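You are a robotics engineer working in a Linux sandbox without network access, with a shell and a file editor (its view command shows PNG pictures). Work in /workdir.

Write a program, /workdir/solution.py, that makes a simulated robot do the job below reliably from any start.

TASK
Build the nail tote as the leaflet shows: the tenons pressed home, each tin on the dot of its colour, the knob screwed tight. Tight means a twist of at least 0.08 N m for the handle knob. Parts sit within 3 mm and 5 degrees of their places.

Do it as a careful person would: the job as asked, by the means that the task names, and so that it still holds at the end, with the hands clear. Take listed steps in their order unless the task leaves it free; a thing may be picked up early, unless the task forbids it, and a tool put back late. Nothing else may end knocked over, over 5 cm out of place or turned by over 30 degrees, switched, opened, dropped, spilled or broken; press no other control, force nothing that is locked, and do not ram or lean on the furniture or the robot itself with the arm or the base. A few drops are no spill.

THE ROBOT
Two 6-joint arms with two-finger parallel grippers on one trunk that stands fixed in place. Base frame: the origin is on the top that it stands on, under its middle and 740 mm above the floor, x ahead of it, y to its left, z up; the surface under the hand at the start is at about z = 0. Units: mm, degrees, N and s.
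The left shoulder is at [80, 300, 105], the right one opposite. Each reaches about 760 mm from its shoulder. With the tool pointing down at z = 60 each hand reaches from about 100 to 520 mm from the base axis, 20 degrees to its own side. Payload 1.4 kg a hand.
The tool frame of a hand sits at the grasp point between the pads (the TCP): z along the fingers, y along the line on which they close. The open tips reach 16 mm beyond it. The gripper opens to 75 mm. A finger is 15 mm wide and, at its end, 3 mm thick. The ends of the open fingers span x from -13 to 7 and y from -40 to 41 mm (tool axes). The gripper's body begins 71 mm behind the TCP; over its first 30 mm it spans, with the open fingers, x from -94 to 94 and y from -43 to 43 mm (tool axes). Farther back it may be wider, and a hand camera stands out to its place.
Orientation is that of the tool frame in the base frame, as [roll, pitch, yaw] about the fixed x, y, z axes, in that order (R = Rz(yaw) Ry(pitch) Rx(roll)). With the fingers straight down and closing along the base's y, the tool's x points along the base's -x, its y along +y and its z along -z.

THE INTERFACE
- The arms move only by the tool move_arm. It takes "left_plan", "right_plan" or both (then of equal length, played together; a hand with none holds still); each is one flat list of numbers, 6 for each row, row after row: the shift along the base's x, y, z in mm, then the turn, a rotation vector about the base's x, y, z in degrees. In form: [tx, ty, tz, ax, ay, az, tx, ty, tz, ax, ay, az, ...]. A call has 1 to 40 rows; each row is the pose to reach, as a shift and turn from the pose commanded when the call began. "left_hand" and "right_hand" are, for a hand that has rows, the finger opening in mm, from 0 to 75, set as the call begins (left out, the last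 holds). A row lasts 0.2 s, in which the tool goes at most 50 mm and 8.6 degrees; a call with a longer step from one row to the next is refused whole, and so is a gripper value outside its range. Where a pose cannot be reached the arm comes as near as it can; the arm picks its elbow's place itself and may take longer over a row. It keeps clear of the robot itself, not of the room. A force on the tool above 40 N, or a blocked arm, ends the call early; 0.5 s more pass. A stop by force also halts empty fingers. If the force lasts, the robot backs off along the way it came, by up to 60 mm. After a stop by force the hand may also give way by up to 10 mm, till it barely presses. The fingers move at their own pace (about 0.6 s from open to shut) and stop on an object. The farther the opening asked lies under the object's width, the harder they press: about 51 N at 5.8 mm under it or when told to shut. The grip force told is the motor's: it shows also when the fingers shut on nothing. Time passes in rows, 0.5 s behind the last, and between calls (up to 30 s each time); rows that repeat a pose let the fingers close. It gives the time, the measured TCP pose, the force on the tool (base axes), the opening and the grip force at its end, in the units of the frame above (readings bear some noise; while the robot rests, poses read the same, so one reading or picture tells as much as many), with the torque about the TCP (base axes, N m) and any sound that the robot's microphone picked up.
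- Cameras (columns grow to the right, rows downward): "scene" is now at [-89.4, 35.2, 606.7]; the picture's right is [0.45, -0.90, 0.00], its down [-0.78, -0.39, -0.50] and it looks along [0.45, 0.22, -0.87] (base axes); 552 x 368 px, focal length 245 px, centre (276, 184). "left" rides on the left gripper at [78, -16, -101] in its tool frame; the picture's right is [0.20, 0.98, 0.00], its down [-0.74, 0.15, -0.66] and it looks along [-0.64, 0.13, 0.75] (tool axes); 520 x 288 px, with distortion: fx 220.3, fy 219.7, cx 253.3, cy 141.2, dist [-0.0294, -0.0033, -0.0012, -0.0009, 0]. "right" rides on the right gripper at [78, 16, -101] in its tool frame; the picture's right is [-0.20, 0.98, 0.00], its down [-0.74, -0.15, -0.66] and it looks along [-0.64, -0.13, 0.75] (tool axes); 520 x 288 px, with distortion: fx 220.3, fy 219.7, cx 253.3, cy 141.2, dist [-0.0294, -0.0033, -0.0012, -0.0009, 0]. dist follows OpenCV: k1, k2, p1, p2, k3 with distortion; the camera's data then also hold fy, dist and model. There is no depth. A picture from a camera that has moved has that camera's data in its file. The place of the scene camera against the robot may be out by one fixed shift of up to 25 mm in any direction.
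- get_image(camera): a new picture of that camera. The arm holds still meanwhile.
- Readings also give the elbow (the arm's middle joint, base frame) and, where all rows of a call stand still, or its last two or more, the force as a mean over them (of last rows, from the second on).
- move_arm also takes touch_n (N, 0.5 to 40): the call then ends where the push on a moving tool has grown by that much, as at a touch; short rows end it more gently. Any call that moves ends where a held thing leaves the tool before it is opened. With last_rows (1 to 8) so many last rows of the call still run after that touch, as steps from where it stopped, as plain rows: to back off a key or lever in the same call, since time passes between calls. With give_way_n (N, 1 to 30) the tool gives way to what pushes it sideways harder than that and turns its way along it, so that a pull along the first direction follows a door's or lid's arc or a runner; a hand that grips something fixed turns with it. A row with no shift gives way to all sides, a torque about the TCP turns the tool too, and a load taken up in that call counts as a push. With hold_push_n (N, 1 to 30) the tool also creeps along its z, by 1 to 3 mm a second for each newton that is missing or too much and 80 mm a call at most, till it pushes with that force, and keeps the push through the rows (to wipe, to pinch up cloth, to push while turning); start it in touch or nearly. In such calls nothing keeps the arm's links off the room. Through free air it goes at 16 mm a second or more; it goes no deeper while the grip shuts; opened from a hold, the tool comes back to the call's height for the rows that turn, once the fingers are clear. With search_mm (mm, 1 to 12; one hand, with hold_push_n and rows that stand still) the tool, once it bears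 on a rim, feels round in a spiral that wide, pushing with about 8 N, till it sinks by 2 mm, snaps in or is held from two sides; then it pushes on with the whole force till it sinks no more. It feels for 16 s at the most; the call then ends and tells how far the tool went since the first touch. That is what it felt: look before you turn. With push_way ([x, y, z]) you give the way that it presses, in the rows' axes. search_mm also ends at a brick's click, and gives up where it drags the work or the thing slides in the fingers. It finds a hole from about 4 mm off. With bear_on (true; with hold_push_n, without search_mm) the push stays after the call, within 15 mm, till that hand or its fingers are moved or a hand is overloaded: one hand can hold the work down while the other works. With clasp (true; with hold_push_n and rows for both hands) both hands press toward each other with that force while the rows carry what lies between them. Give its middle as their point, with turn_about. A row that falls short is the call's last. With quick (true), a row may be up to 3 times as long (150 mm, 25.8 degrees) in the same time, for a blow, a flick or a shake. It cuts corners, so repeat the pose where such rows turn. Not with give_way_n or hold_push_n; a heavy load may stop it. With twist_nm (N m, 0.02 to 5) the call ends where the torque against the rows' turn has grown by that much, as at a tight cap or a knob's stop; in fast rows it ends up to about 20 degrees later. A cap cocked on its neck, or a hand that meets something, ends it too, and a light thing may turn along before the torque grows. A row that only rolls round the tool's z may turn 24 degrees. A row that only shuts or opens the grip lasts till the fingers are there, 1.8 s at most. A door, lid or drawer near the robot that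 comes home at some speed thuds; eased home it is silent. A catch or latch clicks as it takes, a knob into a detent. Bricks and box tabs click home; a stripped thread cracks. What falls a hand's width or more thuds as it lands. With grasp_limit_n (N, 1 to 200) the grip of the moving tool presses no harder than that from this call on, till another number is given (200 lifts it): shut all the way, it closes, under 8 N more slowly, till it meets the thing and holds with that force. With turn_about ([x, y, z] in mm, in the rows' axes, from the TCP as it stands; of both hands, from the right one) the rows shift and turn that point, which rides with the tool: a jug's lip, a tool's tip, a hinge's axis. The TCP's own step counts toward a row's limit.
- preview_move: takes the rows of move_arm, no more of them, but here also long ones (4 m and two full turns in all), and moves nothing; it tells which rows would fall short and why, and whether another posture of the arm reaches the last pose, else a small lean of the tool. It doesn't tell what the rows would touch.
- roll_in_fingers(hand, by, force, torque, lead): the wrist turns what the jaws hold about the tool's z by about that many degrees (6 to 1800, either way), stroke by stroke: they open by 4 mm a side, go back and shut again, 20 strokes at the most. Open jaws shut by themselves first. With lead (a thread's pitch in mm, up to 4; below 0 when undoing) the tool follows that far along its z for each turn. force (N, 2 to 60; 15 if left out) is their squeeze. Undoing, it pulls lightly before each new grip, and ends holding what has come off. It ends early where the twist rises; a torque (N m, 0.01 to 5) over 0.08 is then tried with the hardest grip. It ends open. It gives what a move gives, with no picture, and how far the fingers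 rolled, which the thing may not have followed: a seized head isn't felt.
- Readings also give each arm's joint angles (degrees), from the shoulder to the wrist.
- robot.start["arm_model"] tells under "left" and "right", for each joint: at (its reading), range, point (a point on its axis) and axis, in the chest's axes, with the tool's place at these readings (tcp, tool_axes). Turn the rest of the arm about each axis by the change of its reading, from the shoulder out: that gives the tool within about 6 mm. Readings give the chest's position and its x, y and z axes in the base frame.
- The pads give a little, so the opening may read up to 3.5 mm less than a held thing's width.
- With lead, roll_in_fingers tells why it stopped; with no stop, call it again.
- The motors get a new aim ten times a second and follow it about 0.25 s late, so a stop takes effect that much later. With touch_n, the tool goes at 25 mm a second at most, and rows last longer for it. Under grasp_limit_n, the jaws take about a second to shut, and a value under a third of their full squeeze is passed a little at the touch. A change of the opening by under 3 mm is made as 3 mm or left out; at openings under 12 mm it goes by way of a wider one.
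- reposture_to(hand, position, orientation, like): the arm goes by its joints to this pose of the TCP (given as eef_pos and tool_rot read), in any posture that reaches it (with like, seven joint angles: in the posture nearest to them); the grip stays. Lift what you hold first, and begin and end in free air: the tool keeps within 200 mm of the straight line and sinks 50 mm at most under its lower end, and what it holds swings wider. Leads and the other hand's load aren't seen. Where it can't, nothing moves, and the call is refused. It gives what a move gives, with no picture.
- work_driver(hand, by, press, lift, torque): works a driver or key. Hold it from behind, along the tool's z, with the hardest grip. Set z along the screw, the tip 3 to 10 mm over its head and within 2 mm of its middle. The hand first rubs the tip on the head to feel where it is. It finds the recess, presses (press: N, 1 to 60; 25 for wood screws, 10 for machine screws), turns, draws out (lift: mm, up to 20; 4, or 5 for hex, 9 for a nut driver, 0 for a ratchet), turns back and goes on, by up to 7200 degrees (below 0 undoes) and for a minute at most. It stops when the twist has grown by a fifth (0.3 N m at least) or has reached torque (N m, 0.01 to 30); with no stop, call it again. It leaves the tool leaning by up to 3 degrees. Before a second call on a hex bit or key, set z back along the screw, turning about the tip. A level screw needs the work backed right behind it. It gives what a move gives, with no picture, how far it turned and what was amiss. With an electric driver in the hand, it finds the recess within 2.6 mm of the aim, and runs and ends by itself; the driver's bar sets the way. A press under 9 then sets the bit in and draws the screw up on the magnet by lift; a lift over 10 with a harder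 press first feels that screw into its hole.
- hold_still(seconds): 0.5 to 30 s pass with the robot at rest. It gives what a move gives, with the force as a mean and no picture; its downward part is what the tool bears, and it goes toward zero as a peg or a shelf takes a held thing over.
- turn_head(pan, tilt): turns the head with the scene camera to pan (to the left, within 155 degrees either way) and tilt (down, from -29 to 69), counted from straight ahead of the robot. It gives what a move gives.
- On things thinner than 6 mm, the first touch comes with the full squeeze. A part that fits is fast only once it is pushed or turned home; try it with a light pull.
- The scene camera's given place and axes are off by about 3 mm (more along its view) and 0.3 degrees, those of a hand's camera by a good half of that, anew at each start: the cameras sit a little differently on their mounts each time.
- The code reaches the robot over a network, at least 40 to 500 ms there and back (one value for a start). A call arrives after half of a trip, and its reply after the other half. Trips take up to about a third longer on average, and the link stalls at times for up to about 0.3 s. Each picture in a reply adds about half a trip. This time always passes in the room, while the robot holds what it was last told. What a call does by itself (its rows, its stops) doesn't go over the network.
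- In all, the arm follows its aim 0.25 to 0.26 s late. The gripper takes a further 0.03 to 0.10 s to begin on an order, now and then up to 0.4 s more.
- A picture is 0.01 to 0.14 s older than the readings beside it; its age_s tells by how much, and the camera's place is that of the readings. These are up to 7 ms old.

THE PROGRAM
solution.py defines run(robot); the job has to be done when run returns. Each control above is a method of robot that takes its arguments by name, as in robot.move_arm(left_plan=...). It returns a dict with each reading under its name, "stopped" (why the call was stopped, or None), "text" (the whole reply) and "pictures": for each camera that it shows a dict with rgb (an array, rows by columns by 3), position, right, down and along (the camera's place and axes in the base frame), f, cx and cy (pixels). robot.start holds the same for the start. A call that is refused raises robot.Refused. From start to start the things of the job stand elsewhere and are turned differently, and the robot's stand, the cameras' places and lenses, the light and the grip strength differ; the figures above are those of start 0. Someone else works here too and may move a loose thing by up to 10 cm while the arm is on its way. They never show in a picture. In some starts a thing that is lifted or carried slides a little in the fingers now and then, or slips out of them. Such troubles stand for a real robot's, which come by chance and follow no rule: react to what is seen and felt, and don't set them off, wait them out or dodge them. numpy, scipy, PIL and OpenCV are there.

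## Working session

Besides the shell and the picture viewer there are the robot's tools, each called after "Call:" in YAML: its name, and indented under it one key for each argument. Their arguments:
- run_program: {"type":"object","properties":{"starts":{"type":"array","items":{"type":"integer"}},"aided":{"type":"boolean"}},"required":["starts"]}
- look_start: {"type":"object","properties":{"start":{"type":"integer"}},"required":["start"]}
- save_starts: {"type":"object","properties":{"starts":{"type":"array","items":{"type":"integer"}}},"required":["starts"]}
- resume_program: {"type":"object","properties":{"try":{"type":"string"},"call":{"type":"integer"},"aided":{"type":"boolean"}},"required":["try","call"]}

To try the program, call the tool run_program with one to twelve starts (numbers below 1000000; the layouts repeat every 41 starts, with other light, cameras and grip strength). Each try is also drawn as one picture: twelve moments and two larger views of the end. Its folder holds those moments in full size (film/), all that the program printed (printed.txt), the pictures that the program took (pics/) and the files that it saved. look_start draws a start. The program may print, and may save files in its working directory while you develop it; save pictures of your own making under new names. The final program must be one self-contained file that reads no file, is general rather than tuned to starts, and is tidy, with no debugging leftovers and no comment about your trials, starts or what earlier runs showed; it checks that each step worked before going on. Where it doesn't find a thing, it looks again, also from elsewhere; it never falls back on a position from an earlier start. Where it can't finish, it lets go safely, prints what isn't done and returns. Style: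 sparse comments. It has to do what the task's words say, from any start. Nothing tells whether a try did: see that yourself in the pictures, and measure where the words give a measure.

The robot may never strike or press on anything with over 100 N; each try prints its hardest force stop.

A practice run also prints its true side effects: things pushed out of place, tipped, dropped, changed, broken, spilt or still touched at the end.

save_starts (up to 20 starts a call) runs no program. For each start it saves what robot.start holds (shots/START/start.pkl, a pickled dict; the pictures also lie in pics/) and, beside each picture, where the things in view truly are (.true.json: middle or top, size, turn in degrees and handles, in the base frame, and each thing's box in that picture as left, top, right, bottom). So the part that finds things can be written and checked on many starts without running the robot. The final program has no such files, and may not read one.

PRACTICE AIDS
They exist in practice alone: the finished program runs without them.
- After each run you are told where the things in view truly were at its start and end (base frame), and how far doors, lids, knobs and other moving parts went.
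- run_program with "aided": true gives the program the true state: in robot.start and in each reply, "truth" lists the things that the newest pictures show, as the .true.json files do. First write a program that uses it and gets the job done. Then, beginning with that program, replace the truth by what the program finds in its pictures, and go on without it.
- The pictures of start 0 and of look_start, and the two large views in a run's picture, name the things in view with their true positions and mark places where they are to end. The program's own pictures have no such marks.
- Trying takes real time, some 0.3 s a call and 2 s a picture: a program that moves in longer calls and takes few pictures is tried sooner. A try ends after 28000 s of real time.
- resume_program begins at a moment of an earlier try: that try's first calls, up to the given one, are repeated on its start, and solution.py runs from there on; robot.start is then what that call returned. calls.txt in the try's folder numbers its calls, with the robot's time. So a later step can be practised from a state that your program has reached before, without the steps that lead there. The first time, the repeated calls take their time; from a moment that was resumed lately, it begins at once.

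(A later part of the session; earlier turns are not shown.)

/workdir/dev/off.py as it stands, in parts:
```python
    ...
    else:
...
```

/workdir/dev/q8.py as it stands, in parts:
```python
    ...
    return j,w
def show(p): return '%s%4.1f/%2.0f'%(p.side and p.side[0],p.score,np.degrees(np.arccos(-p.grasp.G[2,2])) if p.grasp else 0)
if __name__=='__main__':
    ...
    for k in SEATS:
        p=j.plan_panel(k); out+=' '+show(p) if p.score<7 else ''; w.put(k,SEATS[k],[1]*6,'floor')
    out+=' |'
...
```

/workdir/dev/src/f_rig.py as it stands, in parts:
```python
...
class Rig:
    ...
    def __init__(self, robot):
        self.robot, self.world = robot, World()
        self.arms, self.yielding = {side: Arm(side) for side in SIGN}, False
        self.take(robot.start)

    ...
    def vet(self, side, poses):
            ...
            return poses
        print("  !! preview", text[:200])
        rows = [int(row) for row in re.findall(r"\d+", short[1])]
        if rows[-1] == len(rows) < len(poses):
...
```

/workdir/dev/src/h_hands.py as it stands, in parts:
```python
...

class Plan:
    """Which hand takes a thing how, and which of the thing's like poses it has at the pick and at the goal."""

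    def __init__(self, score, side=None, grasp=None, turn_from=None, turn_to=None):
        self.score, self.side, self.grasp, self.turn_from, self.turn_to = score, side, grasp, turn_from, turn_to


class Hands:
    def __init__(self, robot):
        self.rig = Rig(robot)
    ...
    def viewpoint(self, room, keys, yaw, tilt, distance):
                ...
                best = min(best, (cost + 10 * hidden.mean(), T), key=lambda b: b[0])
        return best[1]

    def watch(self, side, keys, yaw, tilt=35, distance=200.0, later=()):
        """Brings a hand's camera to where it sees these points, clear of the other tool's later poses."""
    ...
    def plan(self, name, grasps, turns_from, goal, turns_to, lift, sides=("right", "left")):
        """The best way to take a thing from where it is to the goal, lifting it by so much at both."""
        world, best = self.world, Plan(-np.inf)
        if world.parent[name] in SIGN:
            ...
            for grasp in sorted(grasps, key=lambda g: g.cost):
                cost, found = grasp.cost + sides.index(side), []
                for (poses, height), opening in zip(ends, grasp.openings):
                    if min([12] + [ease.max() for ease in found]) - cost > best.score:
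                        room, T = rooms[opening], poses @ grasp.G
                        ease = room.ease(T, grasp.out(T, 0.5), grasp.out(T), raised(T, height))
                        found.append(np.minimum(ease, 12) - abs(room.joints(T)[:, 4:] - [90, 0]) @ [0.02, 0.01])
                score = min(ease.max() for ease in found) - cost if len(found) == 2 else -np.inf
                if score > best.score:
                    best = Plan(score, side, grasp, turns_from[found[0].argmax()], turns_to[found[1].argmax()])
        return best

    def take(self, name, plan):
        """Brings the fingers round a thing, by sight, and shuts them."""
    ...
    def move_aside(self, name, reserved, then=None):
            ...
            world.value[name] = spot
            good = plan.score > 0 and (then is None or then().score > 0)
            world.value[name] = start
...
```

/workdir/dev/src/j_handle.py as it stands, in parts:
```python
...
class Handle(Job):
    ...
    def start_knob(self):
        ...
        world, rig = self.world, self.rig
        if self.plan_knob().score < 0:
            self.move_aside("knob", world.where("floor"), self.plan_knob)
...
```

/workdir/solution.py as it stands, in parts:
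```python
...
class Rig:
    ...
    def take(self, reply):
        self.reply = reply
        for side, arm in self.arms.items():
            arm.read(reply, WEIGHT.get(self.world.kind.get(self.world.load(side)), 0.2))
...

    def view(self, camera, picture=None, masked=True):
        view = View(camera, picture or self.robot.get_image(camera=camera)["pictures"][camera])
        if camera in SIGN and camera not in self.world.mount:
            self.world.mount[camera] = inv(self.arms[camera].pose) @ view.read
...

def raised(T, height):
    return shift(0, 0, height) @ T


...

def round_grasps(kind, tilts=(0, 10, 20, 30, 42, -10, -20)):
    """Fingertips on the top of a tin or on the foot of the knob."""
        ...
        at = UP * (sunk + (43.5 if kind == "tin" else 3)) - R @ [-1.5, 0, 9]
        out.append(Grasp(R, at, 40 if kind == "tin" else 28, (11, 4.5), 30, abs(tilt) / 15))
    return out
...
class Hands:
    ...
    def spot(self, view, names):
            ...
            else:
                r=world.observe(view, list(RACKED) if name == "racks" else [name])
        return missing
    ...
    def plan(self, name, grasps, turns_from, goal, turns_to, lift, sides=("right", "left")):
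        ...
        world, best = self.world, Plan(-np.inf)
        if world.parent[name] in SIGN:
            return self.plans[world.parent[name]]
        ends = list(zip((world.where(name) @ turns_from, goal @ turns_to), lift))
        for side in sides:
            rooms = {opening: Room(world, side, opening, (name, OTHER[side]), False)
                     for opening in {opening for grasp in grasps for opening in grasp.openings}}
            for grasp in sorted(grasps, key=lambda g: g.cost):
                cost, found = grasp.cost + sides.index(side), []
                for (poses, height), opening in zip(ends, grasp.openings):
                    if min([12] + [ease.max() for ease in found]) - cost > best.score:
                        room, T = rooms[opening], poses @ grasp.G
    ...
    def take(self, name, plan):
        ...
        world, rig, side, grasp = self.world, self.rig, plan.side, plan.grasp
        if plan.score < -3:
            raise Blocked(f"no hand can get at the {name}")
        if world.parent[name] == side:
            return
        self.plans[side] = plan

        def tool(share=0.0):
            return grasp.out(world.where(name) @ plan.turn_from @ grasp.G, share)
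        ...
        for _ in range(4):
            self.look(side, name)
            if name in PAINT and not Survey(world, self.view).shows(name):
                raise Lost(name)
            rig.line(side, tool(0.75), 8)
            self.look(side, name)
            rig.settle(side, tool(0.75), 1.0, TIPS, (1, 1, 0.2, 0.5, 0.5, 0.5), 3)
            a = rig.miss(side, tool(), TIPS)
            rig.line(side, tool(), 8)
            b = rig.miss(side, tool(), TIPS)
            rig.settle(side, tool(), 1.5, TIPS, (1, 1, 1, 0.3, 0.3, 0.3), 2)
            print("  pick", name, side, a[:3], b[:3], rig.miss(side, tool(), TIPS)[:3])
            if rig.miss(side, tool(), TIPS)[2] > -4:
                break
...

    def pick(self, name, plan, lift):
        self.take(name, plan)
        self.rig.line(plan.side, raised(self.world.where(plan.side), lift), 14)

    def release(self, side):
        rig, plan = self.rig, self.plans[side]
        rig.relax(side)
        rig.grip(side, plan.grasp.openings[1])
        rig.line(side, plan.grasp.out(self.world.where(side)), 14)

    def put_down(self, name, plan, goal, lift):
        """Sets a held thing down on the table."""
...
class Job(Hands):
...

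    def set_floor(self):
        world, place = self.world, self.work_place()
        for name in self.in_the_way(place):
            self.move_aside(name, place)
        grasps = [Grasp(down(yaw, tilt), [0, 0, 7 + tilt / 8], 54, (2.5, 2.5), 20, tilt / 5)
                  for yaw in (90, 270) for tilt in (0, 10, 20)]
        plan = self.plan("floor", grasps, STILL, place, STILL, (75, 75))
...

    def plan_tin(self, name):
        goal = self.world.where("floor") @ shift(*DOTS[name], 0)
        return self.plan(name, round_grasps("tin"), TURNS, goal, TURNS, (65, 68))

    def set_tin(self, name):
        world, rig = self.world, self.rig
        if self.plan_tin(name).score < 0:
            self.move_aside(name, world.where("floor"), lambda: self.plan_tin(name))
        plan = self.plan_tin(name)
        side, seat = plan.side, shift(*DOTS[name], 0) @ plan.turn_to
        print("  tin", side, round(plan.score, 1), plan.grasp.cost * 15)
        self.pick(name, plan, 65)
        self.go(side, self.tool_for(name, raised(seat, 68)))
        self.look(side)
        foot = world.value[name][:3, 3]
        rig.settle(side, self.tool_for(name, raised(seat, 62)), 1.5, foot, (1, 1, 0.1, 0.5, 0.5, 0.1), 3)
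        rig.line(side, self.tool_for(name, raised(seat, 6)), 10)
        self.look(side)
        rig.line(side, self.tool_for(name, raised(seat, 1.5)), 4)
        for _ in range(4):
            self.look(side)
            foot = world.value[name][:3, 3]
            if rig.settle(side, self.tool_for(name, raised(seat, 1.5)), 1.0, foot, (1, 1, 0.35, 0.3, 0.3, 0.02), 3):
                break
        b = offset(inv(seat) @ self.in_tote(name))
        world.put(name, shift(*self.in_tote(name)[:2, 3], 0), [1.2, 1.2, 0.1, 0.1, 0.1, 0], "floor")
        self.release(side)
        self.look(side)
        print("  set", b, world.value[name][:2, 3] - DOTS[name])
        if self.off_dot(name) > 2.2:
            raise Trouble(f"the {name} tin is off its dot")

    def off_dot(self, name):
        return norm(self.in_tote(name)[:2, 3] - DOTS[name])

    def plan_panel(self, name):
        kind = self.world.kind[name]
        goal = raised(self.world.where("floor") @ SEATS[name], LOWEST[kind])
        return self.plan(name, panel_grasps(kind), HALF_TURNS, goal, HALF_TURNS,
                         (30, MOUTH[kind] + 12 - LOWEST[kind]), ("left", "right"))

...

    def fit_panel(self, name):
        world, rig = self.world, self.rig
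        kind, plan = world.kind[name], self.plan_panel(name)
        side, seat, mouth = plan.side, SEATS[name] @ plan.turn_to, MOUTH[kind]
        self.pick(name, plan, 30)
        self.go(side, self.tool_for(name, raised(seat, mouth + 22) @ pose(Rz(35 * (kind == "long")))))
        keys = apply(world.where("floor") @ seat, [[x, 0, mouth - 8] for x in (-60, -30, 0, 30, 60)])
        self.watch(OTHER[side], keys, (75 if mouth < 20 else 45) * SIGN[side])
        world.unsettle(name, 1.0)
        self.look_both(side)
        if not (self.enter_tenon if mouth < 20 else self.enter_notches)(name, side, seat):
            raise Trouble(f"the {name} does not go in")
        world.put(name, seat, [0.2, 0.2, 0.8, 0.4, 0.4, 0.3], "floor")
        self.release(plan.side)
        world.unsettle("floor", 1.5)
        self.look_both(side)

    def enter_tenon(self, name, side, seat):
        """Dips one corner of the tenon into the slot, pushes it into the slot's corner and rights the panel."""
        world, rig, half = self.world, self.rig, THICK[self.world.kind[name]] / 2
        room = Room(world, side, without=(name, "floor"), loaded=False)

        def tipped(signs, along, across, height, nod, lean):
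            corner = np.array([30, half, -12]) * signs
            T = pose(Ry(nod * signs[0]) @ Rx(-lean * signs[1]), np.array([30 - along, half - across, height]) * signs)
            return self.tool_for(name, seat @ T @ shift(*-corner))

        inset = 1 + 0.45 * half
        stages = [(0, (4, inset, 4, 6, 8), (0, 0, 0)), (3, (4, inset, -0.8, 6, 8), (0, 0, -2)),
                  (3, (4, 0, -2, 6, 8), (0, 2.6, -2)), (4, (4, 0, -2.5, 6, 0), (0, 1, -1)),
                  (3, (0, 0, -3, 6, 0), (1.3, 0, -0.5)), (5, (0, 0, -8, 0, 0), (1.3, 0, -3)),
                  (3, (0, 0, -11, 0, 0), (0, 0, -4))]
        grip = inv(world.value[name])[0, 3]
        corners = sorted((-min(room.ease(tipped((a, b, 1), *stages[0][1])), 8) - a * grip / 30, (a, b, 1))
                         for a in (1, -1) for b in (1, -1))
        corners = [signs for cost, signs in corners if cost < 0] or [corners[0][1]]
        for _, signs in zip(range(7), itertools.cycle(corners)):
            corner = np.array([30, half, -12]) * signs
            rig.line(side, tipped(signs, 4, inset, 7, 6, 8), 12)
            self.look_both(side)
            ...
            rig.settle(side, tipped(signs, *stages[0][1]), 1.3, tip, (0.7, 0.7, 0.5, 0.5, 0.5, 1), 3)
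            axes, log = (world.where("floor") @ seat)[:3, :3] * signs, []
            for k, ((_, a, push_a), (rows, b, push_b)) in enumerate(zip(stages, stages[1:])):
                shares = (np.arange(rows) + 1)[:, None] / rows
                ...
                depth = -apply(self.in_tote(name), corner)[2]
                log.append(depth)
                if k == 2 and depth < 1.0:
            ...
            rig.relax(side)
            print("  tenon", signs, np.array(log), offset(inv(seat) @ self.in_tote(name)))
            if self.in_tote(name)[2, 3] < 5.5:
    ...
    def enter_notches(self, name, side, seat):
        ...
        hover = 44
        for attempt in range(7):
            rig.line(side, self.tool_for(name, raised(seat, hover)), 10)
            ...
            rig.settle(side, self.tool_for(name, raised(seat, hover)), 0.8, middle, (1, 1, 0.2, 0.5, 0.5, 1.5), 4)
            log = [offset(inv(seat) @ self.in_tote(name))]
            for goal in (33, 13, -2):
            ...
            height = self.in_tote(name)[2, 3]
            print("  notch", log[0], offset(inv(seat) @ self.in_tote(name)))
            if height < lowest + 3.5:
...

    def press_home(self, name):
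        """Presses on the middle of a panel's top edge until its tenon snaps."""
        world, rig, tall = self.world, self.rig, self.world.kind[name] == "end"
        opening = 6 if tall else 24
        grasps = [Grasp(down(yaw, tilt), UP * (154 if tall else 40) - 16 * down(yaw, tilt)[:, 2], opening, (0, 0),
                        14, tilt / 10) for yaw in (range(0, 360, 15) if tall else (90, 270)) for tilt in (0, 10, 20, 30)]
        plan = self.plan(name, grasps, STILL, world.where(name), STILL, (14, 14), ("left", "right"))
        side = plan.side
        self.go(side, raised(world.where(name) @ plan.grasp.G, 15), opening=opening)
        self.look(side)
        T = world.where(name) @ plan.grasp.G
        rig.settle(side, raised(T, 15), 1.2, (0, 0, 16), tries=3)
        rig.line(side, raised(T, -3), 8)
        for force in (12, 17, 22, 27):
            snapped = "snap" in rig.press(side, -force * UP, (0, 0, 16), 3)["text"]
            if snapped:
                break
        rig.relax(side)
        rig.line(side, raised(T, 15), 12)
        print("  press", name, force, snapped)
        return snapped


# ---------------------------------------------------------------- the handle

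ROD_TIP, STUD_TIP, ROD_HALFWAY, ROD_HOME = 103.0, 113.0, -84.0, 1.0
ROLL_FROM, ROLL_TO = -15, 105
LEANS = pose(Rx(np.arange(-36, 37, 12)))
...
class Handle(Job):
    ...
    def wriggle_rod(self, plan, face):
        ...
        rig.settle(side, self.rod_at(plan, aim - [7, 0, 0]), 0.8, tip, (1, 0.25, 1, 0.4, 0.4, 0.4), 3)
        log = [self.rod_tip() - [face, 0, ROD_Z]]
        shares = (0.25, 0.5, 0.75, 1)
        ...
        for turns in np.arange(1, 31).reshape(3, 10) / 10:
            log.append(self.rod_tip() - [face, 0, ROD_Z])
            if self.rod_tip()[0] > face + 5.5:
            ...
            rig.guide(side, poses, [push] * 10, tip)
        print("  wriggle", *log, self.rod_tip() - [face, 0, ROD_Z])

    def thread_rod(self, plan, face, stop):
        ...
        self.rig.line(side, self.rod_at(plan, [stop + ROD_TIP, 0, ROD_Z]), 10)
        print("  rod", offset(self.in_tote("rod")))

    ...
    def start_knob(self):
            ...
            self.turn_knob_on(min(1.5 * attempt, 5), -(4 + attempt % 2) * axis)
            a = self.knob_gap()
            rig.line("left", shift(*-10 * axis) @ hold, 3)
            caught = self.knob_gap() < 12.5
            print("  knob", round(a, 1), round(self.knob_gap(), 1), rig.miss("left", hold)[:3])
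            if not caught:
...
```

```bash
cd /workdir/runs; for d in 042_*; do echo $d $(grep -h "== CK" $d/log.txt | tail -1) $(grep -c TROUBLE $d/log.txt); done; grep -h -B3 "  pick" 042_start{1,2,4,5,6,7,8}/log.txt | grep -E "see|pick" | awk '/see/{l=$0} /pick/{n=$2; if($3 ~ /^[12]$/) n=$2 $3; k=index(l,n" "); printf "%s:%s ", n, k? substr(l,k+length(n)+1,4):"none"}' | fold -w 220
```

```text
042_start1 == CK rod 2 call 590 pic 150 t 858.0 5
042_start10 == CK red call 459 pic 114 t 791.6 4
042_start11 == CK blue call 556 pic 136 t 823.2 3
042_start12 == CK rod call 687 pic 166 t 1015.5 2
042_start2 == CK white call 415 pic 100 t 639.0 1
042_start4 == CK rod 2 call 719 pic 180 t 1003.0 10
042_start5 == CK rod 2 call 749 pic 188 t 1034.2 3
042_start6 == CK long call 286 pic 68 t 395.4 1
042_start7 == CK blue call 696 pic 152 t 1150.5 5
042_start8 == CK done call 1149 pic 265 t 1834.5 4
white:0.41 floor:0.85 cross1:0.31 cross2:none end1:none end2:0.32 long:0.73 side1:0.50 side2:0.45 white:0.36 white:0.19 black:0.37 orange:0.44 red:0.49 yellow:0.45 blue:0.57 rod:none rod:0.46 white:0.07 yellow:0.37 knob:
0.05 floor:0.74 cross1:0.50 cross2:0.56 end1:0.60 end2:0.64 long:0.80 side1:0.62 side2:0.47 floor:0.74 cross1:0.55 cross2:0.52 end1:0.59 end2:0.14 long:0.68 side1:0.60 side2:0.31 white:0.38 black:0.59 orange:0.55 red:0.6
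1 yellow:0.53 yellow:0.47 blue:0.56 blue:0.55 blue:0.60 blue:0.60 blue:0.57 blue:0.57 blue:0.60 blue:0.59 rod:0.38 rod:0.57 floor:0.77 cross1:0.45 cross2:0.47 end1:0.52 end2:0.60 long:0.07 side1:0.49 side2:0.39 white:0.3
8 black:0.62 orange:0.44 red:0.47 yellow:0.45 blue:0.59 rod:0.22 rod:0.27 red:0.55 floor:0.78 cross1:0.39 cross2:0.48 end1:none end2:0.52 long:0.62 knob:0.49 floor:0.76 cross1:0.12 cross1:0.14 cross2:0.14 end1:0.33 end2:
0.11 end2:0.08 long:0.08 long:0.07 side1:0.16 side2:0.13 white:0.37 black:0.58 orange:0.50 red:0.53 yellow:0.55 floor:0.67 cross1:0.42 cross2:0.51 end1:0.54 end2:0.56 long:0.48 side1:0.40 side2:0.50 white:0.56 black:0.57
 orange:none red:0.39 yellow:0.41 blue:0.55 rod:0.39 rod:0.35 knob:0.47 rod:0.46 
```

```bash
cd /workdir/dev; cp -r src /tmp/src_bak1; cat > build.sh <<'E'
#!/bin/bash
# with an argument: development build (keeps the lines marked #D); without: the final file
cd /workdir/dev; if [ -n "$1" ]; then cat src/*.py dbg.py $1 > ../solution.py; else cat src/*.py | sed '/#D$/d' > ../solution.py; fi; python3 -m py_compile ../solution.py && rm -rf ../__pycache__
E
python3 - <<'E'
from sub import *
sub('f_','''        print("  !! preview", text[:200])
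''','''        print("  !! preview", text[:200])  #D
''')
sub('f_','''        self.arms, self.yielding = {side: Arm(side) for side in SIGN}, False
''','''        self.arms, self.yielding, self.snaps = {side: Arm(side) for side in SIGN}, False, 0
''')
sub('f_','''        self.reply = reply
        for side''','''        self.reply = self.listen(reply)
        for side''')
sub('f_','''    def view(self, camera, picture=None, masked=True):
        view = View(camera, picture or self.robot.get_image(camera=camera)["pictures"][camera])
''','''    def listen(self, reply):
        self.snaps += "snap" in reply["text"]
        return reply

    def view(self, camera, picture=None, masked=True):
        view = View(camera, picture or self.listen(self.robot.get_image(camera=camera))["pictures"][camera])
''')
sub('h_','r=world.observe(view, list','world.observe(view, list')
sub('h_','''def raised(T, height):
    return shift(0, 0, height) @ T
''','''def raised(T, height):
    return shift(0, 0, height) @ T
''')
sub('h_','''def round_grasps(kind, tilts=(0, 10, 20, 30, 42, -10, -20)):''','''def round_grasps(kind, tilts=(0, 10, 20, 30, 42, -10, -20), room=11):''')
sub('h_','(11, 4.5), 30','(room, 4.5), 30')
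cut('h_','''        if world.parent[name] in SIGN:
            return self.plans[world.parent[name]]''','''            for grasp in sorted(grasps''','''        ends = list(zip((world.where(name) @ turns_from, goal @ turns_to), lift))
        if world.parent[name] in SIGN:
            sides, ends[0] = [world.parent[name]], (goal @ turns_to, 0)
            grasps, turns_from = [self.plans[sides[0]].grasp], turns_to
        for side in sides:
            rooms = {opening: Room(world, side, opening, (name, OTHER[side]), False, sight=name in DOTS)
                     for opening in {opening for grasp in grasps for opening in grasp.openings}}
''')
sub('h_','''        if plan.score < -3:
            raise Blocked(f"no hand can get at the {name}")
        if world.parent[name] == side:
            return
''','''        if world.parent[name] == side:
            return
        if plan.score < -3:
            raise Blocked(f"no hand can get at the {name}")
''')
sub('h_','''            self.look(side, name)
            if name in PAINT and not Survey(world, self.view).shows(name):
                raise Lost(name)
''','''            share = self.look(side, name).get(name, 0)
            if name == "floor" and share < 0.35 or name in PAINT and not Survey(world, self.view).shows(name):
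                raise Lost(name)
''')
sub('h_','''            a = rig.miss(side, tool(), TIPS)
''','''            a = rig.miss(side, tool(), TIPS)  #D
''')
sub('h_','''            b = rig.miss(side, tool(), TIPS)
''','''            b = rig.miss(side, tool(), TIPS)  #D
''')
sub('h_','''TIPS)[:3])
            if abs''','''TIPS)[:3], round(plan.score, 1))  #D
            if abs''')
cut('h_','''    def pick(self, name, plan, lift):''','''    def release''','''    def pick(self, name, plan, lift):
        """Takes a thing and lifts it by so much; one that is held already is only lifted clear."""
        world, side = self.world, plan.side
        if world.parent[name] == side:
            room, heights = Room(world, side), np.arange(0, 71, 5)
            gaps = room.gaps(room.joints(np.array([raised(world.where(side), h) for h in heights])))
            lift = heights[np.minimum(np.min(gaps, 0), 8).argmax()]
        self.take(name, plan)
        self.rig.line(side, raised(world.where(side), lift), 14)

''')
cut('i_','''    def set_floor(self):''','''        for name in self.in_the_way(place)''','''    def set_floor(self):
        world, place = self.world, self.work_place()
        error = offset(inv(place) @ world.where("floor"))
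        if not world.parent["floor"] and norm(error[:3]) < 12 and norm(error[3:]) < 5:
            return
''')
cut('i_','''    def plan_tin(self, name):''','''    def off_dot''','''    def plan_tin(self, name):
        goal = self.world.where("floor") @ shift(*DOTS[name], 0)
        if self.world.parent[name] == "floor":
            return self.plan(name, round_grasps("tin", room=5.5), TURNS, goal, TURNS, (0, 0))
        return self.plan(name, round_grasps("tin"), TURNS, goal, TURNS, (65, 68))

    def set_tin(self, name):
        for _ in range(3):
            if self.world.parent[name] == "floor" and self.off_dot(name) < 2:
                return
            self.place_tin(name)
        if self.off_dot(name) > 3:
            raise Trouble(f"the {name} tin is off its dot")

    def place_tin(self, name):
        """Carries a tin to its dot, or shifts it there within its compartment."""
        world, rig = self.world, self.rig
        if not world.parent[name] and self.plan_tin(name).score < 0:
            self.move_aside(name, world.where("floor"), lambda: self.plan_tin(name))
        plan = self.plan_tin(name)
        side, seat = plan.side, shift(*DOTS[name], 0) @ plan.turn_to
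        print("  tin", side, round(plan.score, 1), plan.grasp.cost * 15)  #D
        if world.parent[name] == "floor":
            self.pick(name, plan, 4)
        else:
            self.pick(name, plan, 65)
            self.go(side, self.tool_for(name, raised(seat, 68)))
            self.look(side)
            foot = world.value[name][:3, 3]
            rig.settle(side, self.tool_for(name, raised(seat, 62)), 1.5, foot, (1, 1, 0.1, 0.5, 0.5, 0.1), 3)
            rig.line(side, self.tool_for(name, raised(seat, 6)), 10)
            if self.in_tote(name)[2, 3] > 20:
                world.unsettle(name, 3.0)
                raise Trouble(f"the {name} tin is held up")
            self.look(side)
            rig.line(side, self.tool_for(name, raised(seat, 1.5)), 4)
        for _ in range(4):
            self.look(side)
            foot = world.value[name][:3, 3]
            if rig.settle(side, self.tool_for(name, raised(seat, 1.5)), 1.0, foot, (1, 1, 0.35, 0.3, 0.3, 0.02), 3):
                break
        b = offset(inv(seat) @ self.in_tote(name))  #D
        world.put(name, shift(*self.in_tote(name)[:2, 3], 0), [1.5, 1.5, 0.1, 0.1, 0.1, 0], "floor")
        self.release(side)
        self.look(side)
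        print("  set", b, world.value[name][:2, 3] - DOTS[name])  #D

    def check_tins(self):
        """Looks at all tins from both hands, and shifts those that are off their dots."""
        world = self.world
        for name in DOTS:
            world.doubt(name, [1.5, 1.5, 0, 0, 0, 0])
        for side in SIGN:
            self.park(OTHER[side])
            for x in (-30, 30):
                self.watch(side, apply(world.where("floor"), [[x + dx, y, TIN_HEIGHT] for dx in (-32, 32) for y in (-29, 29)]),
                           -x * SIGN[side] - 30 * SIGN[side], 20, 190)
                self.look(side)
        print("  tins", *[world.value[name][:2, 3] - DOTS[name] for name in DOTS])  #D
        for name in DOTS:
            self.set_tin(name)

''')
cut('i_','''    def fit_panel(self, name):''','''    def enter_tenon''','''    def fit_panel(self, name):
        world, tenon = self.world, MOUTH[self.world.kind[name]] < 20
        if world.parent[name] != "floor":
            self.snaps = self.rig.snaps
            self.insert_panel(name)
        if tenon or self.lift_of(name) > 1.5:
            self.press_home(name)
        if tenon and self.rig.snaps == self.snaps:
            raise Trouble(f"the tenon of the {name} does not snap home")
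        if not tenon and self.lift_of(name) > 2.5:
            raise Trouble(f"the {name} does not go down")
        seat = max(SEATS[name] @ HALF_TURNS, key=lambda T: T[:, 0] @ world.value[name][:, 0])
        world.put(name, seat, [0.2, 0.2, 0.3, 0.4, 0.2, 0.3], "floor")

    def lift_of(self, name):
        """How far the higher end of a board stands above its seat."""
        return apply(self.in_tote(name), [[-60, 0, 0], [60, 0, 0]])[:, 2].max()

    def insert_panel(self, name):
        world = self.world
        kind, plan = world.kind[name], self.plan_panel(name)
        side, seat, mouth = plan.side, SEATS[name] @ plan.turn_to, MOUTH[kind]
        self.pick(name, plan, 30)
        self.go(side, self.tool_for(name, raised(seat, mouth + 22) @ pose(Rz(35 * (kind == "long")))))
        keys = apply(world.where("floor") @ seat, [[x, 0, mouth - 8] for x in (-60, -30, 0, 30, 60)])
        later = [self.tool_for(name, raised(seat, height)) for height in (mouth + 5, 0)]
        self.watch(OTHER[side], keys, (75 if mouth < 20 else 45) * SIGN[side], later=later)
        world.unsettle(name, 1.0)
        self.look_both(side)
        if not (self.enter_tenon if mouth < 20 else self.enter_notches)(name, side, seat):
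            raise Trouble(f"the {name} does not go in")
        left = 0 if mouth < 20 else max(self.in_tote(name)[2, 3], 0) / 2
        world.put(name, raised(seat, left), [0.2, 0.2, 0.8 + left, 0.4, 0.4 + left / 4, 0.3], "floor")
        self.release(plan.side)
        world.unsettle("floor", 1.5)
        self.look_both(side)
        print("  lift", self.lift_of(name))  #D

''')
sub('i_','''            axes, log = (world.where("floor") @ seat)[:3, :3] * signs, []
''','''            axes = (world.where("floor") @ seat)[:3, :3] * signs
            log = []  #D
''')
sub('i_','log.append(depth)','log.append(depth)  #D')
sub('i_','''np.array(log), offset(inv(seat) @ self.in_tote(name)))''','''np.array(log), offset(inv(seat) @ self.in_tote(name)))  #D''')
sub('i_','''log = [offset(inv(seat) @ self.in_tote(name))]''','''log = [offset(inv(seat) @ self.in_tote(name))]  #D''')
sub('i_','''log[0], offset(inv(seat) @ self.in_tote(name)))''','''log[0], offset(inv(seat) @ self.in_tote(name)))  #D''')
sub('i_','for attempt in range(7):','for _ in range(7):')
cut('i_','''    def press_home(self, name):''',None,'''    def press_home(self, name):
        """Presses on the middle of a panel's top edge; with a tenon, until that snaps."""
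        world, rig, tall = self.world, self.rig, self.world.kind[name] == "end"
        opening, tenon = 6 if tall else 24, MOUTH[world.kind[name]] < 20
        grasps = [Grasp(down(yaw, tilt), UP * (154 if tall else 40) - 16 * down(yaw, tilt)[:, 2], opening, (0, 0),
                        14, tilt / 10) for yaw in (range(0, 360, 15) if tall else (90, 270)) for tilt in (0, 10, 20, 30)]
        plan = self.plan(name, grasps, STILL, world.where(name), STILL, (14, 14), ("left", "right"))
        side = plan.side
        self.go(side, raised(world.where(name) @ plan.grasp.G, 15 if tenon else 25), opening=opening)
        self.look(side)
        T = world.where(name) @ plan.grasp.G
        rig.settle(side, raised(T, 15), 1.2, TIPS, tries=3)
        rig.line(side, raised(T, -3 - world.value[name][2, 3]), 8)
        for force in (12, 17, 22, 27, 32) if tenon else (8,):
            rig.press(side, -force * UP, TIPS, 3)
            if rig.snaps > self.snaps:
                break
        rig.relax(side)
        rig.line(side, raised(T, 15), 12)
        print("  press", name, force, rig.snaps - self.snaps)  #D
        if not tenon:
            world.value[name][2, 3] = 0
            world.doubt(name, [0, 0, 3, 0, 1, 0])
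            self.look_both(side)


''')
sub('j_','log = [self.rod_tip() - [face, 0, ROD_Z]]','log = [self.rod_tip() - [face, 0, ROD_Z]]  #D')
sub('j_','log.append(self.rod_tip() - [face, 0, ROD_Z])','log.append(self.rod_tip() - [face, 0, ROD_Z])  #D')
sub('j_','*log, self.rod_tip() - [face, 0, ROD_Z])','*log, self.rod_tip() - [face, 0, ROD_Z])  #D')
sub('j_','print("  rod", offset(self.in_tote("rod")))','print("  rod", offset(self.in_tote("rod")))  #D')
sub('j_','            a = self.knob_gap()','            a = self.knob_gap()  #D')
sub('j_','rig.miss("left", hold)[:3])','rig.miss("left", hold)[:3])  #D')
sub('j_','bool(stopped), arm.opening)','bool(stopped), arm.opening)  #D')
E
python3 q8.py $(seq 0 29)
```

```text
 0 K[335.  90.] F[225.  70.] l 2.5/ 8 | whi r 7.9/42 bla r 8.5/10 ora l 1.3/42 red l 2.3/10 yel l 4.1/ 0 blu r 7.9/ 0 | rod l10.1/10 knob r11.9/ 0 1s
 1 K[435.  90.] F[250.  70.] l 2.4/ 8 | whi r 7.9/42 bla r10.0/10 ora l 2.0/20 red r 9.0/42 yel r11.2/10 blu r 4.2/ 0 | rod l10.2/10 knob r-1.1/ 0 1s
 2 K[335. 140.] F[225.  70.] l 2.5/ 8 | whi r 7.9/42 bla r11.1/10 ora l 1.3/42 red r 7.6/42 yel r11.1/10 blu l 8.1/42 | rod l10.1/10 knob r11.9/ 0 1s
 3 K[385.  40.] F[260.  70.] l 2.4/ 8 | whi r 7.8/42 bla r10.4/20 ora l 0.3/42 red r 9.0/42 yel r11.2/10 blu l 7.2/42 | rod l10.8/ 0 knob r-3.1/ 0 1s
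 4 K[435.  40.] F[250.  75.] l 0.6/ 0 | whi r 7.9/42 bla r10.4/20 ora l 0.4/42 red r 8.3/42 yel r11.2/10 blu r-3.5/10 | rod l10.8/ 0 knob r11.6/ 0 1s
 5 K[435. -10.] F[250.  45.] r-0.3/ 0 | whi r 7.8/42 bla r 8.2/10 ora l 1.3/42 red r 9.0/42 yel r11.2/10 blu r 6.0/ 0 | rod l10.1/10 knob r12.0/ 0 1s
 6 K[435. 140.] F[250.  70.] l 2.4/ 8 | whi l 5.4/10 bla r10.4/20 ora r-9.2/42 red r 9.0/42 yel r11.2/10 blu l 8.1/42 | rod l10.2/10 knob r12.0/ 0 1s
 7 K[435. 140.] F[250.  70.] l 2.4/ 8 | whi r 7.9/42 bla r10.4/20 ora l 1.8/20 red r 9.0/42 yel r11.2/10 blu r-5.1/20 | rod l10.2/10 knob r11.8/ 0 1s
 8 K[435.  40.] F[250.  70.] l 0.6/ 0 | whi r 7.9/42 bla r10.4/20 ora l 2.0/20 red r 9.0/42 yel r11.2/10 blu r 4.0/ 0 | rod l10.2/10 knob r12.0/ 0 1s
 9 K[435. 140.] F[250.  70.] l 2.4/ 8 | whi r 7.9/42 bla r10.4/20 ora l 1.3/42 red r 8.5/42 yel r11.1/10 blu l 7.3/42 | rod l10.2/10 knob r11.0/ 0 1s
10 K[385.  90.] F[250.  70.] l 2.4/ 8 | whi l 5.5/10 bla r10.4/20 ora r-3.5/20 red r 9.0/42 yel r11.2/10 blu l 7.3/42 | rod l10.2/10 knob r 7.8/ 0 1s
11 K[435.  40.] F[250.  70.] l 0.6/ 0 | whi r 7.9/42 bla r10.4/20 ora r 0.1/ 0 red r-4.4/10 yel r11.2/10 blu r-1.8/10 | rod l10.2/10 knob r11.9/ 0 1s
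12 K[385. 140.] F[250.  70.] l 2.4/ 8 | whi r 7.9/42 bla r10.4/20 ora l 2.0/20 red r 9.0/42 yel r10.9/10 blu l 8.0/42 | rod l10.2/10 knob r12.0/ 0 1s
13 K[435.  40.] F[250.  70.] l 0.6/ 0 | whi r 7.9/42 bla r10.4/20 ora l 1.3/42 red r 9.0/42 yel r10.8/10 blu l 8.1/42 | rod l10.2/10 knob r12.0/ 0 1s
14 K[435. 140.] F[250.  70.] l 2.4/ 8 | whi r 7.9/42 bla r10.4/20 ora l 2.0/20 red l 7.7/ 0 yel r11.0/10 blu l 7.9/42 | rod l10.2/10 knob r12.0/ 0 1s
15 K[435. 240.] F[250.  70.] l 2.4/ 8 l 6.6/ 8 | whi l 5.9/10 bla r10.4/20 ora l 1.3/42 red r 7.8/42 yel r 9.8/30 blu l 7.3/42 | rod l10.2/10 knob r-5.8/ 0 1s
16 K[435. 140.] F[240.  90.] l 2.4/ 8 | whi r 7.9/42 bla r10.4/20 ora l 3.7/20 red r 8.9/42 yel r11.2/10 blu l 7.6/42 | rod l10.8/ 0 knob r11.9/ 0 1s
17 K[385.  90.] F[235.  80.] l 2.5/ 8 | whi r-2.6/30 bla r10.4/20 ora l 1.3/42 red r 8.0/42 yel r10.7/10 blu r-5.0/10 | rod l10.8/ 0 knob r12.0/ 0 1s
18 K[435. 140.] F[255.  85.] l 2.4/ 8 | whi r 7.9/42 bla r10.4/20 ora l-0.5/42 red r 9.0/42 yel r 9.8/30 blu l 7.8/42 | rod l10.8/ 0 knob r11.9/ 0 1s
19 K[385. 140.] F[250.  90.] l 2.4/ 8 | whi r 7.9/42 bla r 5.9/42 ora l 4.2/20 red r 8.9/42 yel r10.1/10 blu l 6.2/42 | rod l10.9/ 0 knob r11.9/ 0 1s
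20 K[385.  90.] F[250.  70.] l 2.4/ 8 | whi r 7.9/42 bla l 7.7/30 ora l 2.0/20 red r 9.0/42 yel r-5.5/42 blu l 8.1/42 | rod l10.2/10 knob r12.0/ 0 1s
21 K[385.  40.] F[265.  70.] l 2.4/ 8 | whi r 7.8/42 bla r10.5/20 ora l 0.3/42 red r 9.0/42 yel r11.2/10 blu l 8.1/42 | rod l10.8/ 0 knob r11.9/ 0 1s
22 K[385. -10.] F[250.  45.] l 6.7/30 r 1.6/ 8 | whi r 7.8/42 bla r11.2/10 ora l 1.3/42 red r-0.5/30 yel r11.2/10 blu r 8.8/ 0 | rod l10.1/10 knob r11.9/ 0 1s
23 K[385.  90.] F[250.  70.] l 2.4/ 8 | whi r 7.9/42 bla r10.4/20 ora r 0.1/ 0 red r 9.0/42 yel l10.3/ 0 blu r 4.2/ 0 | rod l10.2/10 knob r11.8/ 0 1s
24 K[385.  40.] F[250.  80.] l 2.4/ 8 | whi r 7.9/42 bla r10.0/20 ora l 0.3/42 red r 8.9/42 yel r11.2/10 blu l 8.0/42 | rod l10.8/ 0 knob r12.0/ 0 1s
25 K[435. 240.] F[235.  70.] l 2.5/ 8 l 6.6/ 8 | whi r 7.6/42 bla r11.1/10 ora l 1.3/42 red r 8.9/42 yel l 7.5/ 0 blu l 8.1/42 | rod l10.2/10 knob r-4.5/ 0 1s
26 K[435. 140.] F[250.  70.] l 2.4/ 8 | whi r 7.9/42 bla r10.4/20 ora l 1.3/42 red r 9.0/42 yel r11.2/10 blu l 8.1/42 | rod l10.2/10 knob r11.6/ 0 1s
27 K[435. 240.] F[245.  70.] l 2.5/ 8 l 6.6/ 8 | whi r 7.9/42 bla l10.5/ 0 ora l 1.3/42 red r 8.9/42 yel r10.9/10 blu l 7.6/42 | rod l10.2/10 knob r11.5/ 0 1s
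28 K[435.  40.] F[245.  75.] l 0.3/ 0 | whi r 7.9/42 bla r10.4/20 ora r-0.5/ 0 red r 8.6/42 yel r11.2/10 blu l 7.0/42 | rod l10.8/ 0 knob r11.8/ 0 1s
29 K[385.  90.] F[250.  70.] l 2.4/ 8 | whi r 7.9/42 bla r 5.8/10 ora l 2.0/20 red r 9.0/42 yel r11.2/10 blu l 7.7/42 | rod l10.2/10 knob r11.9/ 0 1s
```

```bash
cd /workdir/dev; python3 - <<'E'
from sub import *
sub('h_','(0, 10, 20, 30, 42, -10, -20)','(0, 10, 20, 30, 37, 42, -10, -20)')
cut('h_','class Plan:','class Hands:','''class Plan:
    """Which hand takes a thing how, and which of the thing's like poses it has at the pick and at the goal."""

    def __init__(self, score=-np.inf, ease=-np.inf, side=None, grasp=None, turn_from=None, turn_to=None):
        self.score, self.ease, self.side, self.grasp = score, ease, side, grasp
        self.turn_from, self.turn_to = turn_from, turn_to


''')
sub('h_','world, best = self.world, Plan(-np.inf)','world, best = self.world, Plan()')
cut('h_','''                cost, found = grasp.cost''','''        return best

    def take''','''                cost, found = grasp.cost + sides.index(side), []
                for (poses, height), opening in zip(ends, grasp.openings):
                    if min([20] + [score for score, _, _ in found]) - cost > best.score:
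                        room, T = rooms[opening], poses @ grasp.G
                        ease = room.ease(T, grasp.out(T, 0.5), grasp.out(T), raised(T, height))
                        score = np.minimum(ease, 12) + 2 * np.minimum(ease, 4)
                        score -= abs(room.joints(T)[:, 4:] - [90, 0]) @ [0.02, 0.01]
                        found.append((score.max(), ease[score.argmax()], score.argmax()))
                if len(found) == 2 and min(found)[0] - cost > best.score:
                    (_, ease_from, i), (_, ease_to, j) = found
                    best = Plan(min(found)[0] - cost, min(ease_from, ease_to), side, grasp, turns_from[i], turns_to[j])
''')
sub('h_','plan.score < -3','plan.ease < 0')
sub('h_','round(plan.score, 1))  #D','round(plan.ease, 1))  #D')
sub('h_','plan.score > 0 and (then is None or then().score > 0)','plan.ease > 4 and (then is None or then().ease > 4)')
sub('i_','self.plan_tin(name).score < 0','self.plan_tin(name).ease < 4')
sub('i_','round(plan.score, 1), plan.grasp','round(plan.ease, 1), plan.grasp')
sub('j_','self.plan_knob().score < 0','self.plan_knob().ease < 4')
E
sed -i "s/p.side and p.side\[0\],p.score/p.side and p.side[0],p.ease/; s/if p.score<7/if p.ease<7/" q8.py; python3 q8.py $(seq 0 29) | cut -c1-200
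```

```text
 0 K[335.  90.] F[225.  70.] l 6.6/ 8 | whi r12.2/37 bla r 9.8/10 ora l12.2/37 red r 6.5/37 yel l 5.4/ 0 blu l12.2/37 | rod l14.1/10 knob r18.7/ 0 1s
 1 K[435.  90.] F[250.  70.] l 6.6/ 8 | whi r12.2/37 bla r13.9/10 ora l12.2/37 red r12.2/37 yel r12.2/10 blu r 4.3/ 0 | rod l17.2/10 knob r-0.4/ 0 1s
 2 K[335. 140.] F[225.  70.] l 6.6/ 8 | whi r12.2/37 bla r15.8/10 ora l12.0/37 red r12.2/37 yel r12.2/10 blu l12.2/37 | rod l12.9/10 knob r13.4/ 0 1s
 3 K[385.  40.] F[260.  70.] l 6.6/ 8 | whi r12.2/37 bla r18.2/20 ora l12.2/37 red r12.2/37 yel r12.2/10 blu l12.2/37 | rod l14.2/ 0 knob r-2.3/ 0 1s
 4 K[435.  40.] F[250.  75.] l 3.5/ 0 | whi r12.2/37 bla r18.2/20 ora l12.2/37 red r12.2/37 yel r12.2/10 blu r-2.0/10 | rod l15.0/ 0 knob r15.8/ 0 1s
 5 K[435. -10.] F[250.  45.] r 3.5/ 0 | whi r12.2/37 bla r 9.4/10 ora l12.2/37 red r12.2/37 yel r12.2/10 blu r 7.2/ 0 | rod l16.1/10 knob r23.1/ 0 1s
 6 K[435. 140.] F[250.  70.] l 6.6/ 8 | whi l 7.9/10 bla r18.2/20 ora r-0.0/37 red r12.2/37 yel r12.2/10 blu l12.2/37 | rod l17.2/10 knob r23.1/ 0 1s
 7 K[435. 140.] F[250.  70.] l 6.6/ 8 | whi r12.2/37 bla r18.2/20 ora l12.1/37 red r12.2/37 yel r12.2/10 blu r-2.0/37 | rod l17.2/10 knob r20.9/ 0 1s
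 8 K[435.  40.] F[250.  70.] l 3.5/ 0 | whi r12.2/37 bla r18.2/20 ora l12.2/37 red r12.2/37 yel r12.2/10 blu r 4.3/ 0 | rod l17.2/10 knob r23.1/ 0 1s
 9 K[435. 140.] F[250.  70.] l 6.6/ 8 | whi r12.2/37 bla r18.2/20 ora l12.0/37 red r12.2/37 yel r12.2/10 blu l12.2/37 | rod l17.2/10 knob r12.3/ 0 1s
10 K[385.  90.] F[250.  70.] l 6.6/ 8 | whi l 8.0/10 bla r18.2/20 ora r-0.0/37 red r12.2/37 yel r12.2/10 blu l12.2/37 | rod l17.2/10 knob r 8.6/ 0 1s
11 K[435.  40.] F[250.  70.] l 3.5/ 0 | whi r12.0/37 bla r18.2/20 ora r 0.7/ 0 red r-2.4/10 yel r12.2/10 blu r-0.3/10 | rod l17.2/10 knob r21.9/ 0 1s
12 K[385. 140.] F[250.  70.] l 6.6/ 8 | whi r12.2/37 bla r18.2/20 ora l12.2/37 red r12.2/37 yel r12.2/10 blu l12.1/37 | rod l17.2/10 knob r18.0/ 0 1s
13 K[435.  40.] F[250.  70.] l 3.5/ 0 | whi r12.2/37 bla r18.2/20 ora l12.2/37 red r12.2/37 yel r12.2/10 blu l13.0/42 | rod l17.2/10 knob r13.4/ 0 1s
14 K[435. 140.] F[250.  70.] l 6.6/ 8 | whi r12.2/37 bla r18.2/20 ora l12.2/37 red r12.2/37 yel r12.2/10 blu l12.2/37 | rod l17.2/10 knob r23.1/ 0 1s
15 K[435. 240.] F[250.  70.] l 6.6/ 8 | whi r12.2/37 bla r18.2/20 ora l 6.9/42 red r12.2/37 yel r12.0/30 blu l12.2/37 | rod l14.6/10 knob r-4.7/ 0 1s
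16 K[435. 140.] F[240.  90.] l 6.6/ 8 | whi r12.2/37 bla r18.2/20 ora l 9.1/37 red r12.2/37 yel r12.2/10 blu l12.2/37 | rod l14.2/ 0 knob r14.2/ 0 1s
17 K[385.  90.] F[235.  80.] l 6.6/ 8 | whi r 0.8/30 bla r18.2/20 ora l12.2/37 red r12.2/37 yel r12.2/10 blu r-2.7/20 | rod l13.0/ 0 knob r23.1/ 0 1s
18 K[435. 140.] F[255.  85.] l 6.6/ 8 | whi r12.2/37 bla r18.2/20 ora l12.0/37 red r12.2/37 yel r12.0/30 blu l12.2/37 | rod l19.2/ 0 knob r15.5/ 0 1s
19 K[385. 140.] F[250.  90.] l 6.6/ 8 | whi r12.2/37 bla r 9.5/42 ora l12.2/37 red r12.2/37 yel r12.2/10 blu l11.7/37 | rod l17.5/ 0 knob r12.8/ 0 1s
20 K[385.  90.] F[250.  70.] l 6.6/ 8 | whi r12.2/37 bla l11.1/30 ora l 5.8/20 red r12.2/37 yel r-1.7/42 blu l12.2/37 | rod l17.2/10 knob r14.0/ 0 1s
21 K[385.  40.] F[265.  70.] l 6.6/ 8 | whi r12.2/37 bla r18.2/20 ora l12.2/37 red r12.2/37 yel r12.2/10 blu l13.0/42 | rod l16.1/ 0 knob r14.3/ 0 1s
22 K[385. -10.] F[250.  45.] r 6.6/ 8 | whi r12.2/37 bla r16.4/10 ora l12.2/37 red r 2.7/30 yel r12.2/10 blu r 9.0/ 0 | rod l14.6/10 knob r23.1/ 0 1s
23 K[385.  90.] F[250.  70.] l 6.6/ 8 | whi r12.2/37 bla r17.4/20 ora r 0.7/ 0 red r12.2/37 yel l11.7/ 0 blu r 4.3/ 0 | rod l17.2/10 knob r21.3/ 0 1s
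24 K[385.  40.] F[250.  80.] l 6.6/ 8 | whi r12.2/37 bla r18.2/20 ora l12.2/37 red r12.2/37 yel r12.2/10 blu l12.2/37 | rod l17.8/ 0 knob r12.9/ 0 1s
25 K[435. 240.] F[235.  70.] l 6.6/ 8 | whi r12.2/37 bla r12.9/10 ora l12.2/37 red r12.2/37 yel l 8.8/ 0 blu l13.0/42 | rod l14.6/10 knob r-3.4/ 0 1s
26 K[435. 140.] F[250.  70.] l 6.6/ 8 | whi r12.2/37 bla r18.2/20 ora l12.0/37 red r12.2/37 yel r12.2/10 blu l12.2/37 | rod l17.2/10 knob r14.6/ 0 1s
27 K[435. 240.] F[245.  70.] l 6.6/ 8 | whi r12.2/37 bla l14.2/ 0 ora l12.2/37 red r12.2/37 yel r12.2/10 blu l12.2/37 | rod l14.3/10 knob r15.0/ 0 1s
28 K[435.  40.] F[245.  75.] l 3.5/ 0 | whi r12.2/37 bla r18.2/20 ora l 2.8/42 red r12.2/37 yel r12.2/10 blu l12.2/37 | rod l13.0/ 0 knob r13.3/ 0 1s
29 K[385.  90.] F[250.  70.] l 6.6/ 8 | whi r12.2/37 bla r 6.9/10 ora l10.1/37 red r12.2/37 yel r12.2/10 blu l12.2/37 | rod l17.2/10 knob r23.1/ 0 1s
```

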